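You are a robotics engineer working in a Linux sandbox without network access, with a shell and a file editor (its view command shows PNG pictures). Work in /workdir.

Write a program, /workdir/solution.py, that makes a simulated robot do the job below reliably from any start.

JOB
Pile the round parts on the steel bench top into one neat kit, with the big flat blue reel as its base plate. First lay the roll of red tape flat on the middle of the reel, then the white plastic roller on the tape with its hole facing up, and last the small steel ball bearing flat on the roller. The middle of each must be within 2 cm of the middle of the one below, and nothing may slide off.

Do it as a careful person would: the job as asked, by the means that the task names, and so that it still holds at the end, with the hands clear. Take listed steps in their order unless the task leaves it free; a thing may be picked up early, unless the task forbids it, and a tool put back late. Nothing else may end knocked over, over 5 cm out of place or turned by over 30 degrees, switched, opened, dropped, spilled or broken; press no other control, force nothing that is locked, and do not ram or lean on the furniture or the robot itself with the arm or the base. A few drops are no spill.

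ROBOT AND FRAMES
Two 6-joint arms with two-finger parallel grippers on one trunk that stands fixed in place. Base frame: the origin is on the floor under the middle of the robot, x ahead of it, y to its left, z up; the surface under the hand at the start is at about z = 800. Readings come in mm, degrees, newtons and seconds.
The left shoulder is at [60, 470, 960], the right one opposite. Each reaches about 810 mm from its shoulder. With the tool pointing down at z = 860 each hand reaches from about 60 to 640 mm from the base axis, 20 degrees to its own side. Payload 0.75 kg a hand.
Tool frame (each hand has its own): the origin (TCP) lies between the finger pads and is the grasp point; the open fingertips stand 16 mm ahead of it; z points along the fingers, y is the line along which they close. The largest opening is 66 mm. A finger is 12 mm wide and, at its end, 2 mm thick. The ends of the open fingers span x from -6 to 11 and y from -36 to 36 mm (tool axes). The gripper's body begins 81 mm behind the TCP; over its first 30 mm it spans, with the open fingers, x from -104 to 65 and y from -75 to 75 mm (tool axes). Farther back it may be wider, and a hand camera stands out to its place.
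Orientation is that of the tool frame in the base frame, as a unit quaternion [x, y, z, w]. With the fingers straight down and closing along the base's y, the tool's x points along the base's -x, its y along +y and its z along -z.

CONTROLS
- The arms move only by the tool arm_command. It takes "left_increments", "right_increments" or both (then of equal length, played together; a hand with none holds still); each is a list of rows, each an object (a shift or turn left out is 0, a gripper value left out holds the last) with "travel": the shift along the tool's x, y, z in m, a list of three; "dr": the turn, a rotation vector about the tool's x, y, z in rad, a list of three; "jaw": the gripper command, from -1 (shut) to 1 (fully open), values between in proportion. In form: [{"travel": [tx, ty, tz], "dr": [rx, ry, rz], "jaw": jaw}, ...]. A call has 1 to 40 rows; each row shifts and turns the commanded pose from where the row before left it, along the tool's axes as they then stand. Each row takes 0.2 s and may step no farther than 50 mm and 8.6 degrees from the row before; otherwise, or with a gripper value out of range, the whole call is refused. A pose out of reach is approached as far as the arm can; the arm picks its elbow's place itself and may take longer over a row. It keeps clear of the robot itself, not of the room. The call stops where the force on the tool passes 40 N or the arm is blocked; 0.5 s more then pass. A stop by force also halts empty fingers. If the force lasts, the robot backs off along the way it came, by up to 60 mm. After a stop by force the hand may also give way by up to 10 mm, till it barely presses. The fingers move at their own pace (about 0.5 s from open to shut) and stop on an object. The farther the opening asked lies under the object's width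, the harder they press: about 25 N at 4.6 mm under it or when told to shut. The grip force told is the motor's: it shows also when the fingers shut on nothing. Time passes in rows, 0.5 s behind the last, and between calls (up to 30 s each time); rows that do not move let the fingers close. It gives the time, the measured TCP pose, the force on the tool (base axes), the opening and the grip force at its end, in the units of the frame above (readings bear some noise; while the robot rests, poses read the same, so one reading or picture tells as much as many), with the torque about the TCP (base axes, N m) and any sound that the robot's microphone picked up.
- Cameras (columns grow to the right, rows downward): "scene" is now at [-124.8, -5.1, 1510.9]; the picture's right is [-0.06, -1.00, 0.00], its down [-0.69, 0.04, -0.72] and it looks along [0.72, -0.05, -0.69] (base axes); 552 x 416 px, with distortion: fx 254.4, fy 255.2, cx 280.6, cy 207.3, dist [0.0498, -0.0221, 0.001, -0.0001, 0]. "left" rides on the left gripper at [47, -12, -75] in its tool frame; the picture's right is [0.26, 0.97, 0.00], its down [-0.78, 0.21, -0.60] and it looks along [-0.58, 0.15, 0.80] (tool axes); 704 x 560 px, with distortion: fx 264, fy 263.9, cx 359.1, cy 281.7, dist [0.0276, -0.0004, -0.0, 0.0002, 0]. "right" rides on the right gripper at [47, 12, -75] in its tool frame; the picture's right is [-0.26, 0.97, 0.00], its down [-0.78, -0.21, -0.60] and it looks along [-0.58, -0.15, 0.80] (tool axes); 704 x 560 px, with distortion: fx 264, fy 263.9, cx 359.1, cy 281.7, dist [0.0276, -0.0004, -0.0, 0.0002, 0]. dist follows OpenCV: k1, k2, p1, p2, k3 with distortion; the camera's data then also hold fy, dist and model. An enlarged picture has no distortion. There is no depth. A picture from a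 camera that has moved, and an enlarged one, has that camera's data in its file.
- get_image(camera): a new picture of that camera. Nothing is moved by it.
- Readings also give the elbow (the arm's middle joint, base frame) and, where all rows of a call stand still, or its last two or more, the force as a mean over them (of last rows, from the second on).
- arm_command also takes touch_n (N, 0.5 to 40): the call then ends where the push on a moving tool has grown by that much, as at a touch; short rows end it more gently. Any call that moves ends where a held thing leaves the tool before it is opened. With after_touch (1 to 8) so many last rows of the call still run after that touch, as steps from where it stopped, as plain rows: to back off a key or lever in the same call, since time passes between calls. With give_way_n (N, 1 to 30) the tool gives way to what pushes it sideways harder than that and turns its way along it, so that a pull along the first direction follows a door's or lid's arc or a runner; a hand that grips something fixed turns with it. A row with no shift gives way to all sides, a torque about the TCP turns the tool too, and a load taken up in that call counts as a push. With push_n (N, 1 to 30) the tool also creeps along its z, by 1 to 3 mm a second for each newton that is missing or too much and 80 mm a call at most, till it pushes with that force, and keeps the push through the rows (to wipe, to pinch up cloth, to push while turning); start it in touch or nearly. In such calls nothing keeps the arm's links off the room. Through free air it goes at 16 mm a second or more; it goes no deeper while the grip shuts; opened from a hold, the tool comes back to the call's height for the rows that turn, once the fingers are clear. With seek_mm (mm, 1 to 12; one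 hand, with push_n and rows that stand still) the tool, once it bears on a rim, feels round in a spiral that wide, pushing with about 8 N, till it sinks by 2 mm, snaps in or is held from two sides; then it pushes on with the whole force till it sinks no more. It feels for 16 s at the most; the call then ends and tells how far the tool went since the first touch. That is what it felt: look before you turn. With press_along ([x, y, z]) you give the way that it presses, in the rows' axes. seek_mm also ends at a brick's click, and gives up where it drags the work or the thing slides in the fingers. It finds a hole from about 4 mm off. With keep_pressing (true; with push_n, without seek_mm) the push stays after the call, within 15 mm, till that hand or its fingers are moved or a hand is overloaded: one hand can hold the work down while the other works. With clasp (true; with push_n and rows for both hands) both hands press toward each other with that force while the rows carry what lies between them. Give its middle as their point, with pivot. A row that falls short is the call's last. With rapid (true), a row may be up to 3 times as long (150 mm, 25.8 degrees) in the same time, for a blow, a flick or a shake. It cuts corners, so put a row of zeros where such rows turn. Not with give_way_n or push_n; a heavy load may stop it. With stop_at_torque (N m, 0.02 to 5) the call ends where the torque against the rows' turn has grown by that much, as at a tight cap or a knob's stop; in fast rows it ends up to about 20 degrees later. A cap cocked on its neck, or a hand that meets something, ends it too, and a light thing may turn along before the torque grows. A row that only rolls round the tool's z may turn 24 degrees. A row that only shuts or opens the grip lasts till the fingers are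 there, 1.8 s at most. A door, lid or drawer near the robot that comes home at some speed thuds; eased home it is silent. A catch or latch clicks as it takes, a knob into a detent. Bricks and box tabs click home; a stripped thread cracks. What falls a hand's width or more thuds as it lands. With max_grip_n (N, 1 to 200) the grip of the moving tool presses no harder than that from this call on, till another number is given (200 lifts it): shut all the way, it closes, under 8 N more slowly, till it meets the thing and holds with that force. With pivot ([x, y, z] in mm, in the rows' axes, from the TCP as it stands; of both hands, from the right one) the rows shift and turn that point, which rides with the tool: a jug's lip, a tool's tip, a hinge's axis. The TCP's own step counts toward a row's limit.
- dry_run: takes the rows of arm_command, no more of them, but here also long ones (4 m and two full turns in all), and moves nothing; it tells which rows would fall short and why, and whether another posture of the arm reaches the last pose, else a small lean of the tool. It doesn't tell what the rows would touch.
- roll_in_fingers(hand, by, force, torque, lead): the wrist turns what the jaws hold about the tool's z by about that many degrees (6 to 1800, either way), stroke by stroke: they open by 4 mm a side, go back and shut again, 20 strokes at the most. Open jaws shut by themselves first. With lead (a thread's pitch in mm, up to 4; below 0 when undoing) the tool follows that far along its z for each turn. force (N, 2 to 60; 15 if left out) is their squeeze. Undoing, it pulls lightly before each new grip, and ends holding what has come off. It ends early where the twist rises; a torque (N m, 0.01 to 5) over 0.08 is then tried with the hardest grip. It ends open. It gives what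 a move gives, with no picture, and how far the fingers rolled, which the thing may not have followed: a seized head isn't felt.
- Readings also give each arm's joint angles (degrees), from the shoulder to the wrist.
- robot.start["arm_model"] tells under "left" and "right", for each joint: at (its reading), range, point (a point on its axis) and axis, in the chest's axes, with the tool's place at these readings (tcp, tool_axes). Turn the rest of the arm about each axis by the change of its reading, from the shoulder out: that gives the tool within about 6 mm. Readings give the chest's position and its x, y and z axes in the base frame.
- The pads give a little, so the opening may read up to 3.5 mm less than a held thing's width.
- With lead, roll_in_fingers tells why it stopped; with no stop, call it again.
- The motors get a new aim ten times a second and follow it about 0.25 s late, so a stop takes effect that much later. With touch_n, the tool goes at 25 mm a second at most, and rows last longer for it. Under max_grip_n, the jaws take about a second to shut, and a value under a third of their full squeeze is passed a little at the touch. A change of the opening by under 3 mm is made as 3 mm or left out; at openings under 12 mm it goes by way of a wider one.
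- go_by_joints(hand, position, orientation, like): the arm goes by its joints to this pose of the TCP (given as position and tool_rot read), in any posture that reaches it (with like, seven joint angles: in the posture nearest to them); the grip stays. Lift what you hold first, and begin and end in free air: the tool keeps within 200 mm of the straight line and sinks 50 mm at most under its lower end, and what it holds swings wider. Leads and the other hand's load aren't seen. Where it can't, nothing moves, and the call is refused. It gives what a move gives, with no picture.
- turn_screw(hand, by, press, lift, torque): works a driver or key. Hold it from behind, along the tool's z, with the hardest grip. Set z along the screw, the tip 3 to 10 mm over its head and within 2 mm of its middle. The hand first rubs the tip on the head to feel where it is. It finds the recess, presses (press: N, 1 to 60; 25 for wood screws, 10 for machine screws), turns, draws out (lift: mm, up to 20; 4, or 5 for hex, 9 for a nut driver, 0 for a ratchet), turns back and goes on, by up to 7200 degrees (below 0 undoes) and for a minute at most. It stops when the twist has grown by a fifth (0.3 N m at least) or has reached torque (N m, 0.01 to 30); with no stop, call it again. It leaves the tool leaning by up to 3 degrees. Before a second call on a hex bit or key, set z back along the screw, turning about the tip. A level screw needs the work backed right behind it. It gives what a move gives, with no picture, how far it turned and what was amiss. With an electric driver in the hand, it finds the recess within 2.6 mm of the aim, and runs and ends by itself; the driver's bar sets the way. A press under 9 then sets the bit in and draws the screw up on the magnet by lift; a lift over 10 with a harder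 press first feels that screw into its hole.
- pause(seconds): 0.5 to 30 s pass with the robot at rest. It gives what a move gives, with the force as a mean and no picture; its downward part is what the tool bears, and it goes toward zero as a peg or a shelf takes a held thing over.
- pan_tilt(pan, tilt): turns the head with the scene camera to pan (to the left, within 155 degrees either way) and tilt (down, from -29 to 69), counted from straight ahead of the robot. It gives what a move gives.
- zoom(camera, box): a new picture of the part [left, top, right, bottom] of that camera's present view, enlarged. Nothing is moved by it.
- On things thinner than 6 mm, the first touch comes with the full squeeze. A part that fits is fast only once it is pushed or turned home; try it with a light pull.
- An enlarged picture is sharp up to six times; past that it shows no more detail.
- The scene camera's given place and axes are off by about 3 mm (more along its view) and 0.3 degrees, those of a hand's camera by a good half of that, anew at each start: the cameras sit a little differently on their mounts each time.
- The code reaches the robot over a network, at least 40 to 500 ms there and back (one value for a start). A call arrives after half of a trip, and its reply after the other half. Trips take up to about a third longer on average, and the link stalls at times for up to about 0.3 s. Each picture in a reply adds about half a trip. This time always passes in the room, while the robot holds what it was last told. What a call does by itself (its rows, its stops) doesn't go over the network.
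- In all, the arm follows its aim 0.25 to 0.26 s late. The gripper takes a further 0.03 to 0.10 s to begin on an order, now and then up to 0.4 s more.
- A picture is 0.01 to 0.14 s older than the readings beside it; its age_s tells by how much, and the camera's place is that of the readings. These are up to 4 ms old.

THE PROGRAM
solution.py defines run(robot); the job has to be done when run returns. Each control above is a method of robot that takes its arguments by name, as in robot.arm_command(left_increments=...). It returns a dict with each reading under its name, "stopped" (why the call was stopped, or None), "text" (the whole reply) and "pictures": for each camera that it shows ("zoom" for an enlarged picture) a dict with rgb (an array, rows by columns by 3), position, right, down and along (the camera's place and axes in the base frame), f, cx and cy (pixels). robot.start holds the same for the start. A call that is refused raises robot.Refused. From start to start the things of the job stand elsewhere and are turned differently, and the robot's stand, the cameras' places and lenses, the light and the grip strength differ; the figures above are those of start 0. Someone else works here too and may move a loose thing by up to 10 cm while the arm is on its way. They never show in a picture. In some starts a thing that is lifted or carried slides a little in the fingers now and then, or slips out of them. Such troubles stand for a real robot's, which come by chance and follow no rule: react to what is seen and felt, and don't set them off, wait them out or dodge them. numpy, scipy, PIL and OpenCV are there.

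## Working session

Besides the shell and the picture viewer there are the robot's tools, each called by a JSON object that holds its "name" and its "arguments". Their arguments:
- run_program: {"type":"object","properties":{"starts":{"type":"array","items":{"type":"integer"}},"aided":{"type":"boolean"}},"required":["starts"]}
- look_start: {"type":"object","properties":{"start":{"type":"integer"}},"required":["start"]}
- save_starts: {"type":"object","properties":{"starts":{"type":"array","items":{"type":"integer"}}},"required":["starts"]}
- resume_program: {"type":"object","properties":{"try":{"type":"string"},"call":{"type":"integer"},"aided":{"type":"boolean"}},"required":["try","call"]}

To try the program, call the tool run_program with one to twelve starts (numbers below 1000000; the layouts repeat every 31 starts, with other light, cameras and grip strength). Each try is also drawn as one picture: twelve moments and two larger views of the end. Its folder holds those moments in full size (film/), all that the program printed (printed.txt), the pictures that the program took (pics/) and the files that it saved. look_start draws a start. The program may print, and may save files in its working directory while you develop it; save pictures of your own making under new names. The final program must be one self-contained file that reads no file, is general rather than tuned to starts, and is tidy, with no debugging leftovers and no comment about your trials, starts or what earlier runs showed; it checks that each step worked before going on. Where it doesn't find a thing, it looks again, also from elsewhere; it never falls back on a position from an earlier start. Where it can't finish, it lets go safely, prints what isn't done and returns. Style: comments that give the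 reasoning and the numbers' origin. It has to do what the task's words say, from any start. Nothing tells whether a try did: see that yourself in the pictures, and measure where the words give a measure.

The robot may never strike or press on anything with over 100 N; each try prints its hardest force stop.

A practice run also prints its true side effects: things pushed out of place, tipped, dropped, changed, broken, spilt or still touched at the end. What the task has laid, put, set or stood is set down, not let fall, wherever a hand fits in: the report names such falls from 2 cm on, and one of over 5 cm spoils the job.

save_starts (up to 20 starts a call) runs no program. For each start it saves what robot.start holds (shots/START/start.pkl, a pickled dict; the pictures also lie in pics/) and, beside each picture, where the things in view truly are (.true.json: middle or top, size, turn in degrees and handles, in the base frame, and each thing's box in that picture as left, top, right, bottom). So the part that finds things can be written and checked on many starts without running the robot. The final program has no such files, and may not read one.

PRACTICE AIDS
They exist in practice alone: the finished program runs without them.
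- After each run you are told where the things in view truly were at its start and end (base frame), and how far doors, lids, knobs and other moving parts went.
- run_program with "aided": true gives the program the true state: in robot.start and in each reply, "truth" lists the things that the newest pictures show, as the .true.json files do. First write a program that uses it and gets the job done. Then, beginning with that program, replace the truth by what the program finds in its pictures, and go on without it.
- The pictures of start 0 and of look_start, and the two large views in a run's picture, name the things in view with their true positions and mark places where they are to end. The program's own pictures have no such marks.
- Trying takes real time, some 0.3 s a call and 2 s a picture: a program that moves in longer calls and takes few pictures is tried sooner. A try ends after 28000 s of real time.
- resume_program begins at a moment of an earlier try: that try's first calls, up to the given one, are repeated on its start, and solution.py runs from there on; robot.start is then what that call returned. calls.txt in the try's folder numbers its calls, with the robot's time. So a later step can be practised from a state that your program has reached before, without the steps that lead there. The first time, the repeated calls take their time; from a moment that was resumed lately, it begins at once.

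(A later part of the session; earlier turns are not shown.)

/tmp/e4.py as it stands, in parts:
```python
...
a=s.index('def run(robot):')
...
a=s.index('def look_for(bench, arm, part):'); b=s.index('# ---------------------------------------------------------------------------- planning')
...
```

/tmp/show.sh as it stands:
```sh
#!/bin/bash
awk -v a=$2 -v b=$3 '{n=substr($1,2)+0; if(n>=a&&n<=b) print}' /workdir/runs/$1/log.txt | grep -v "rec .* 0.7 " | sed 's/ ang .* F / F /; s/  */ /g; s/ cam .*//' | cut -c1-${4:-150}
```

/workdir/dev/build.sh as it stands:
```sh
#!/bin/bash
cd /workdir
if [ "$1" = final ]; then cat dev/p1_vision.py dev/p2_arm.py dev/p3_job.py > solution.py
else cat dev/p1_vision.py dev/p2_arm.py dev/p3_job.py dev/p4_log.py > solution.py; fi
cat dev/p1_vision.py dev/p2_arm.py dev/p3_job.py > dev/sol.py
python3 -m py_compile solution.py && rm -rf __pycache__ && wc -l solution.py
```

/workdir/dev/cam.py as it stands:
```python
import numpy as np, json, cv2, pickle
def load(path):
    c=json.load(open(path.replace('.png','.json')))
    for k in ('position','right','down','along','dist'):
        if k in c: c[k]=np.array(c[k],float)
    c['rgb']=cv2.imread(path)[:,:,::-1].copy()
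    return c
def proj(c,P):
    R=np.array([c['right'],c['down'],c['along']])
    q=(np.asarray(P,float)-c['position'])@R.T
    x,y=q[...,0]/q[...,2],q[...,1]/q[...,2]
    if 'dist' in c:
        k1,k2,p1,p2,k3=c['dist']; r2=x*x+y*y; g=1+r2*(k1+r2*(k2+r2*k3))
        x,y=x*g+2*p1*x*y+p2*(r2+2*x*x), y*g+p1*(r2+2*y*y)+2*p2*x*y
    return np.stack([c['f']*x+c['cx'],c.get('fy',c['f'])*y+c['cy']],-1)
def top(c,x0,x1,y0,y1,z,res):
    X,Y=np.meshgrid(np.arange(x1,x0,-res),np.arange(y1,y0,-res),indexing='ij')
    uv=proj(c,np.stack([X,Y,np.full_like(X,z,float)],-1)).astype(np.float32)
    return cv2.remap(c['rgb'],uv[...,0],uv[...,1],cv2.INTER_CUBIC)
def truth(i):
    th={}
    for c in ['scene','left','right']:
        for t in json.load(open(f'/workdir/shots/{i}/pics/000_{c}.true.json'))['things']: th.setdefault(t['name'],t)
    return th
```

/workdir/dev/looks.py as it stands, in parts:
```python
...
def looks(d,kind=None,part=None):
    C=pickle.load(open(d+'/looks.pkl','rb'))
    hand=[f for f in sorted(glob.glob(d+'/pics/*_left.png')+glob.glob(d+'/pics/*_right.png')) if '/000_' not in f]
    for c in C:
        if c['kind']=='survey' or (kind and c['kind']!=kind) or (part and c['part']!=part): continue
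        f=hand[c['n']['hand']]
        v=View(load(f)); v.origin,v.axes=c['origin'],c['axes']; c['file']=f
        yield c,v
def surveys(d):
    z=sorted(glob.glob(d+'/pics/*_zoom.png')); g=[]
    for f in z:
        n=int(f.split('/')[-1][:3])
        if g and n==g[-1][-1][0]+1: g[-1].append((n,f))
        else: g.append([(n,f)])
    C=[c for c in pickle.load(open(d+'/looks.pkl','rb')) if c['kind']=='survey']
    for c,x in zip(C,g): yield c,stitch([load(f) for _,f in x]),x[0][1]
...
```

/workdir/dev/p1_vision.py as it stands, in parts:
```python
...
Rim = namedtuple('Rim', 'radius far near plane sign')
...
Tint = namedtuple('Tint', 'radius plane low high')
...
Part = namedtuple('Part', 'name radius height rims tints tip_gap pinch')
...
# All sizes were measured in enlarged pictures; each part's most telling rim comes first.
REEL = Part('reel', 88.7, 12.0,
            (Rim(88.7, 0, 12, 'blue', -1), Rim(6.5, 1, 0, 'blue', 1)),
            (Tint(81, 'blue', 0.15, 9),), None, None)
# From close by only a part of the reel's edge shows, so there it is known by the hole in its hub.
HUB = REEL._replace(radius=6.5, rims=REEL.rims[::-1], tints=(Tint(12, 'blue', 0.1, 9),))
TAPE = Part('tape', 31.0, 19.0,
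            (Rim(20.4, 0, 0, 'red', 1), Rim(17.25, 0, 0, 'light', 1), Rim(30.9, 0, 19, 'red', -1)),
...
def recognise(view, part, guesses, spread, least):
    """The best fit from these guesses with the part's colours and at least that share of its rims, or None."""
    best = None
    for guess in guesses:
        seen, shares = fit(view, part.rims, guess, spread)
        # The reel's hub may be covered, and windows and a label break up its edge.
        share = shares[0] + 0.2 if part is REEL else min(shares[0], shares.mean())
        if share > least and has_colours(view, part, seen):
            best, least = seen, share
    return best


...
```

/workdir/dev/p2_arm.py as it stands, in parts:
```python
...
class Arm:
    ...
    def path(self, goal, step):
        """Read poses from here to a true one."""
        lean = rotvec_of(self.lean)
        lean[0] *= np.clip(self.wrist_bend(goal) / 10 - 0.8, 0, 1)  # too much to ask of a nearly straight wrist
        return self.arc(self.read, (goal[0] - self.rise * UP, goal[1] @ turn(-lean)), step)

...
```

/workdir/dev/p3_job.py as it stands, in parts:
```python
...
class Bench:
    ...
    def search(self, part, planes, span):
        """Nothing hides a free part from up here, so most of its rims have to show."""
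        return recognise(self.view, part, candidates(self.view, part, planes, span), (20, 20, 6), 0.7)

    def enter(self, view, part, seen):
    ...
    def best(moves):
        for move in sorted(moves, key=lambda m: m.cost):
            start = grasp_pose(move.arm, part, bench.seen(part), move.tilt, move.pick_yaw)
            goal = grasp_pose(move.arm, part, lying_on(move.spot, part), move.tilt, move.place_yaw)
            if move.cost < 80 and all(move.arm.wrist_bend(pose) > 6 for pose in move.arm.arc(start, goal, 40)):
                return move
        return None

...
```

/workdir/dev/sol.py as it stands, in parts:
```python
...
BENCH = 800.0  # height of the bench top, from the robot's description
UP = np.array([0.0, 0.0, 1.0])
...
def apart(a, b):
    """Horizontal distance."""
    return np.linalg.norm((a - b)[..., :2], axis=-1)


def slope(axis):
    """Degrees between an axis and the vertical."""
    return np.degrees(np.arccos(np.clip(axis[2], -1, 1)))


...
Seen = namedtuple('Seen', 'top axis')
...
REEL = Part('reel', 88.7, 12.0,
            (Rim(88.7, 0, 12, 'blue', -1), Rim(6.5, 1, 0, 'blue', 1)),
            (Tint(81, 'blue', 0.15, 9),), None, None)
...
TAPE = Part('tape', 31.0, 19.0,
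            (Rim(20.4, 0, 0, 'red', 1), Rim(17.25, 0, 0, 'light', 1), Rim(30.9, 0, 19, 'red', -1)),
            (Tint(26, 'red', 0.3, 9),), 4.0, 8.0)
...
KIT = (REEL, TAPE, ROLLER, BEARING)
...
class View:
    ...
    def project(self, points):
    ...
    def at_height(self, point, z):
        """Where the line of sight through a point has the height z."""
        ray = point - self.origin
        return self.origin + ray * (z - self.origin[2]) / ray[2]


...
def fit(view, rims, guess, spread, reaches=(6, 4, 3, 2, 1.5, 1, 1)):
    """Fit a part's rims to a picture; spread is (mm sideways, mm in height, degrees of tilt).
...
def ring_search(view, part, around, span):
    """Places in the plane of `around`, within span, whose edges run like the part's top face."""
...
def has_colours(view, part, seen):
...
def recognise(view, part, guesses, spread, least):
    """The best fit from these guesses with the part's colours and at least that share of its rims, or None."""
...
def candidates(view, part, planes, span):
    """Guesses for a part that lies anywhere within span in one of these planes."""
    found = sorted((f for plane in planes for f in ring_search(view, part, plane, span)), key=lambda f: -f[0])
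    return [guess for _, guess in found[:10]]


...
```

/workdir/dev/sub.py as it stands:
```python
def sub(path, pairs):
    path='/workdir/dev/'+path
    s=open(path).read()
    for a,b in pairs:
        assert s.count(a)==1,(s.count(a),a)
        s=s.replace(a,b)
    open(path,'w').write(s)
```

```bash
cd /workdir; cat > /tmp/r1.py <<'E'
import sys; sys.path.insert(0,'/workdir/dev')
from looks import *
out=[]
for i,(c,v,f) in enumerate(surveys('runs/020_start125')):
    if i!=1: continue
    level = [Seen(np.array([530, 0, BENCH + z]), UP) for z in (20, 65)]
    for pl in level:
        for sc,g in ring_search(v,REEL,pl,(260,560)):
            s,sh=fit(v,REEL.rims,g,(20,20,6))
            print(round(float(sc),3),g.top,'->',s.top,round(slope(s.axis),1),(100*sh).round(),has_colours(v,REEL,s))
    p=v.project(np.array([570,-73,812.]))
    im=np.dstack([v.planes['light']]*3)
    x,y=int(p[0]),int(p[1])
    b=v.planes['blue'][y-70:y+70,x-90:x+90]
    r=v.planes['red']; l=v.planes['light']; bb=v.planes['blue']
    R=l+(r-bb)/3; G=R-r; B=R+bb
    rgb=np.dstack([B,G,R])[y-70:y+70,x-90:x+90]
    cv2.imwrite('/tmp/m.png',cv2.resize(np.hstack([rgb,np.dstack([128+b]*3)]).clip(0,255).astype(np.uint8),None,fx=3,fy=3,interpolation=cv2.INTER_CUBIC))
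E
python3 /tmp/r1.py
```

```text
0.931 [554. -72. 820.] -> [555.8 -72.5 817.6] 2.5 [49. 46.] True
0.211 [491. 411. 820.] -> [493.4 416.7 820.1] 4.1 [ 4. 22.] False
0.198 [440. 480. 820.] -> [443.4 477.4 819. ] 2.1 [ 6. 19.] False
0.175 [566.  -3. 820.] -> [562.1  -7.  822.2] 1.8 [ 8. 28.] False
0.175 [497. -99. 820.] -> [493.4 -97.  824.9] 5.3 [15. 24.] False
0.768 [509. -66. 865.] -> [546.4 -72.  826.8] 1.8 [43. 49.] True
0.196 [452. 378. 865.] -> [449.1 380.  863.8] 0.5 [4. 0.] False
0.176 [398. 453. 865.] -> [399.4 447.1 862.2] 0.9 [6. 0.] False
0.173 [ 338. -465.  865.] -> [ 337.9 -464.4  865.4] 1.0 [11.  0.] False
0.166 [ 509. -108.  865.] -> [ 507.5 -107.2  865.9] 0.3 [ 3. 18.] True
```

View /tmp/m.png

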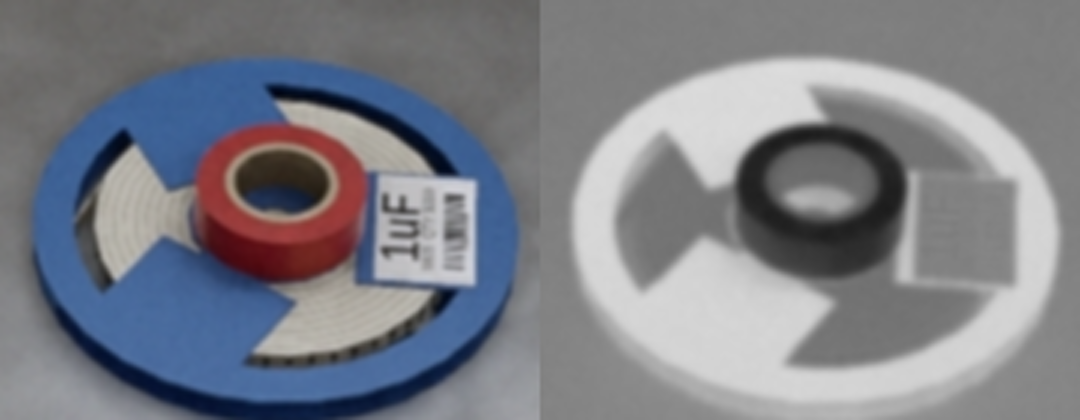

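```bash
cd /workdir; cat > /tmp/r2.py <<'E'
import sys; sys.path.insert(0,'/workdir/dev')
from looks import *
from multiprocessing import Pool
R1=REEL._replace(rims=REEL.rims[:1])
def job(d):
    res=[]; ref=None
    try: S=list(surveys(d))
    except Exception as e: return res
    for i,(c,v,f) in enumerate(S):
        level = [Seen(np.array([530, 0, BENCH + z]), UP) for z in (20, 65)]
        G=candidates(v,REEL,level,(260,560))
        row=[]
        for rims in (REEL.rims,REEL.rims[:1]):
            F=[fit(v,rims,g,(20,20,6)) for g in G]
            F=[(sh[0],s) for s,sh in F if has_colours(v,REEL,s)]
            sh,s=max(F,key=lambda f:f[0]); p=v.at_height(s.top,812)
            other=max([a for a,b in F if apart(v.at_height(b.top,812),p)>30],default=0)
            if ref is None: ref=p
            row+=[sh,apart(p,ref),slope(s.axis),other]
        res.append((d[5:],i,*row))
    return res
if __name__=='__main__':
    with Pool(8) as P: R=sum(P.map(job,sorted(glob.glob('runs/01[2379]_*')+glob.glob('runs/020_*'))),[])
    A=np.array([r[2:] for r in R]); print(len(A))
    np.set_printoptions(precision=2)
    for q in (0,1,5,50,95,99,100): print(q,np.percentile(A,q,axis=0))
    for i in np.argsort(A[:,4])[:5]: print(R[i][:2],A[i])
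E
nproc; time OMP_NUM_THREADS=1 python3 /tmp/r2.py
```

```text
2
223
0 [0.44 0.   0.02 0.   0.69 0.01 0.01 0.  ]
1 [0.49 0.   0.04 0.   0.74 0.02 0.04 0.  ]
5 [0.77 0.   0.06 0.   0.78 0.05 0.07 0.  ]
50 [0.92 0.13 0.31 0.   0.92 0.18 0.32 0.  ]
95 [0.99 0.56 0.75 0.17 0.99 0.6  0.7  0.18]
99 [1.   5.99 2.55 0.21 1.   0.74 0.94 0.21]
100 [1.   6.4  2.58 0.25 1.   0.88 0.97 0.23]
('020_start126', 1) [0.69 0.65 0.89 0.04 0.69 0.88 0.96 0.07]
('020_start132', 1) [0.78 0.04 0.23 0.15 0.72 0.75 0.7  0.15]
('013_start27', 3) [0.75 0.17 0.37 0.24 0.74 0.34 0.3  0.21]
('020_start126', 2) [0.74 0.75 0.97 0.   0.74 0.75 0.97 0.  ]
('020_start126', 0) [0.69 0.   0.45 0.15 0.74 0.66 0.15 0.15]
real	0m27.550s
user	0m53.061s
sys	0m0.773s
```

```bash
cd /workdir/dev; python3 - <<'E'
from sub import sub
sub('p1_vision.py', [
("""REEL = Part('reel', 88.7, 12.0,
            (Rim(88.7, 0, 12, 'blue', -1), Rim(6.5, 1, 0, 'blue', 1)),
            (Tint(81, 'blue', 0.15, 9),), None, None)
""","""REEL = Part('reel', 88.7, 12.0, (Rim(88.7, 0, 12, 'blue', -1),), (Tint(81, 'blue', 0.15, 9),), None, None)
"""),
("""HUB = REEL._replace(radius=6.5, rims=REEL.rims[::-1], tints=(Tint(12, 'blue', 0.1, 9),))
""","""HUB = REEL._replace(radius=6.5, rims=(Rim(6.5, 1, 0, 'blue', 1), *REEL.rims), tints=(Tint(12, 'blue', 0.1, 9),))
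"""),
("""        # The reel's hub may be covered, and windows and a label break up its edge.
        share = shares[0] + 0.2 if part is REEL else min(shares[0], shares.mean())
""","""        # The reel is not quite round, and what lies on it may hide a piece of its edge.
        share = shares[0] + 0.25 if part is REEL else min(shares[0], shares.mean())
"""),
])
E
./build.sh; cd ..; cat > /tmp/r3.py <<'E'
import sys; sys.path.insert(0,'/workdir/dev')
from looks import *
from multiprocessing import Pool
def job(d):
    res=[]
    for c,v in looks(d,'locate','reel'):
        known=Seen(np.array(c['known']),UP)
        planes = [Seen(known.top + dz * UP, known.axis) for dz in (0, -10, 10)]
        F=[fit(v,HUB.rims,g,(15,10,4)) for g in candidates(v,HUB,planes,c['a'][0])]
        F=[(sh,s) for s,sh in F if has_colours(v,HUB,s)]
        if not F: res.append((d[5:],c['call'],0,0,0,0,0)); continue
        sh,s=max(F,key=lambda f:min(f[0][0],f[0].mean())); p=v.at_height(s.top,812)
        o=max([a for a,b in F if apart(v.at_height(b.top,812),p)>6],default=np.zeros(2),key=lambda a:min(a[0],a.mean()))
        res.append((d[5:],c['call'],*sh,slope(s.axis),*o))
    return res
if __name__=='__main__':
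    with Pool(2) as P: R=sum(P.map(job,sorted(glob.glob('runs/01[1-57-9]_*')+glob.glob('runs/020_*'))),[])
    A=np.array([r[2:] for r in R]); print(len(A))
    np.set_printoptions(precision=2)
    for q in (0,5,25,50,95,100): print(q,np.percentile(A,q,axis=0))
    for i in np.argsort(A[:,:2].mean(1))[:8]: print(R[i][:2],A[i])
E
OMP_NUM_THREADS=1 python3 /tmp/r3.py
```

```text
1136 solution.py
62
0 [0.43 0.05 0.08 0.25 0.  ]
5 [0.84 0.38 0.16 0.27 0.05]
25 [0.99 0.41 0.53 0.32 0.11]
50 [1.   0.45 0.97 0.39 0.15]
95 [1.   0.59 4.98 0.58 0.4 ]
100 [ 1.    0.76 10.66  0.75  0.43]
('012_start13', 67) [0.45 0.05 0.98 0.46 0.03]
('012_start13', 33) [ 0.43  0.28 10.66  0.31  0.35]
('015_start25', 20) [0.64 0.44 1.66 0.46 0.19]
('019_start115', 20) [1.   0.2  5.08 0.5  0.16]
('012_start17', 35) [0.94 0.38 1.62 0.62 0.11]
('012_start15', 20) [0.93 0.41 5.04 0.33 0.3 ]
('011_start8', 21) [0.93 0.41 0.85 0.51 0.13]
('018_start24', 59) [0.83 0.51 1.   0.47 0.2 ]
```

```bash
cd /workdir; cat > /tmp/r4.py <<'E'
import sys; sys.path.insert(0,'/workdir/dev')
from looks import *
from multiprocessing import Pool
cv2.setNumThreads(1)
def job(d):
    res=[]
    B=[l for l in open(d+'/log.txt') if 'BENCH' in l]
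    try: S=list(surveys(d))
    except Exception: return res
    if len(B)!=len(S): return res
    for i,((c,v,f),l) in enumerate(zip(S,B)):
        cur={m[0]:np.array(m[1].split(),float) for m in re.findall(r'(reel|tape|roller|bearing) \[(.*?)\]',l)}
        level = [Seen(np.array([530, 0, BENCH + z]), UP) for z in (20, 65)]
        for part in KIT[1:]:
            if part.name not in cur or (part is TAPE and 'reel' not in cur): continue
            t=cur[part.name]
            covered=any(apart(cur[p.name],t)<25 for p in KIT[KIT.index(part)+1:] if p.name in cur)
            true=false=0; nocol=0; fw=None
            for g in candidates(v,part,level,(260,560)):
                s,sh=fit(v,part.rims,g,(20,20,6)); q=min(sh[0],sh.mean()); ok=has_colours(v,part,s)
                if apart(v.at_height(s.top,t[2]),t)<6 and abs(s.top[2]-t[2])<25:
                    if ok: true=max(true,q)
                    else: nocol=max(nocol,q)
                elif ok and q>false: false,fw=q,s.top.round()
            res.append((d[5:],i,part.name,covered,true,false,nocol,fw))
    return res
if __name__=='__main__':
    with Pool(2) as P: R=sum(P.map(job,sorted(glob.glob('runs/01[12379]_*')+glob.glob('runs/020_*')),1),[])
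    pickle.dump(R,open('/tmp/r4.pkl','wb'))
    for n in ('tape','roller','bearing'):
        for cov in (False,True):
            r=[x for x in R if x[2]==n and x[3]==cov]
            if not r: continue
            print(n,'covered' if cov else 'free',len(r))
            print('  true low ',[(x[0][4:],x[1],round(x[4],2),round(x[6],2)) for x in sorted(r,key=lambda x:x[4]*(-1 if cov else 1))[:4]])
            print('  false top',[(x[0][4:],x[1],round(x[5],2),x[7]) for x in sorted(r,key=lambda x:-x[5])[:3]])
E
time OMP_NUM_THREADS=1 python3 /tmp/r4.py | sed 's/np.float64//g; s/array//g'
```

```text
tape free 160
  true low  [('start25', 3, (0.79), 0), ('start25', 4, (0.79), 0), ('start25', 5, (0.79), 0), ('start25', 6, (0.79), 0)]
  false top [('start25', 1, (0.49), ([510.,   1., 865.])), ('start4', 2, (0.34), ([544.,  -6., 817.])), ('start30', 4, (0.31), ([517.,  91., 818.]))]
tape covered 121
  true low  [('start122', 4, (0.24), 0), ('start20', 4, (0.22), 0), ('start14', 3, (0.21), 0), ('start124', 3, (0.14), 0)]
  false top [('start119', 2, (0.2), ([496.,  -3., 868.])), ('start5', 2, (0.2), ([392., -85., 866.])), ('start119', 3, (0.2), ([495.,  -3., 869.]))]
roller free 234
  true low  [('start117', 1, (0.78), 0), ('start117', 0, (0.78), 0), ('start122', 3, (0.79), 0), ('start21', 2, (0.8), 0)]
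  false top [('start125', 3, (0.56), ([ 612., -444.,  863.])), ('start122', 3, (0.54), ([ 680., -449.,  855.])), ('start12', 2, (0.54), ([459., 558., 807.]))]
roller covered 51
  true low  [('start0', 5, 0, 0), ('start1', 4, 0, 0), ('start10', 3, 0, 0), ('start11', 4, 0, 0)]
  false top [('start26', 6, (0.57), ([ 713., -520.,  820.])), ('start18', 4, (0.57), ([ 734., -543.,  815.])), ('start7', 5, (0.55), ([ 612., -445.,  864.]))]
bearing free 285
  true low  [('start27', 5, (0.51), 0), ('start8', 3, (0.85), 0), ('start119', 3, (0.87), 0), ('start6', 4, (0.88), 0)]
  false top [('start132', 0, (0.57), ([ 728., -555.,  821.])), ('start19', 4, (0.53), ([ 698., -543.,  863.])), ('start2', 0, (0.48), ([ 739., -554.,  820.]))]
real	3m57.513s
user	7m24.004s
sys	0m15.836s
```

```bash
cd /workdir/dev; python3 - <<'E'
from sub import sub
sub('p3_job.py', [
('''        """Nothing hides a free part from up here, so most of its rims have to show."""
        return recognise(self.view, part, candidates(self.view, part, planes, span), (20, 20, 6), 0.7)
''','''        """From up here a free part shows over three quarters of its rims; clutter matches half at best."""
        return recognise(self.view, part, candidates(self.view, part, planes, span), (20, 20, 6), 0.68)
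'''),
])
E
./build.sh; sed -i 's/rec .\* 0.7 /rec .* 0.68 /' /tmp/show.sh
```

```text
1136 solution.py
```

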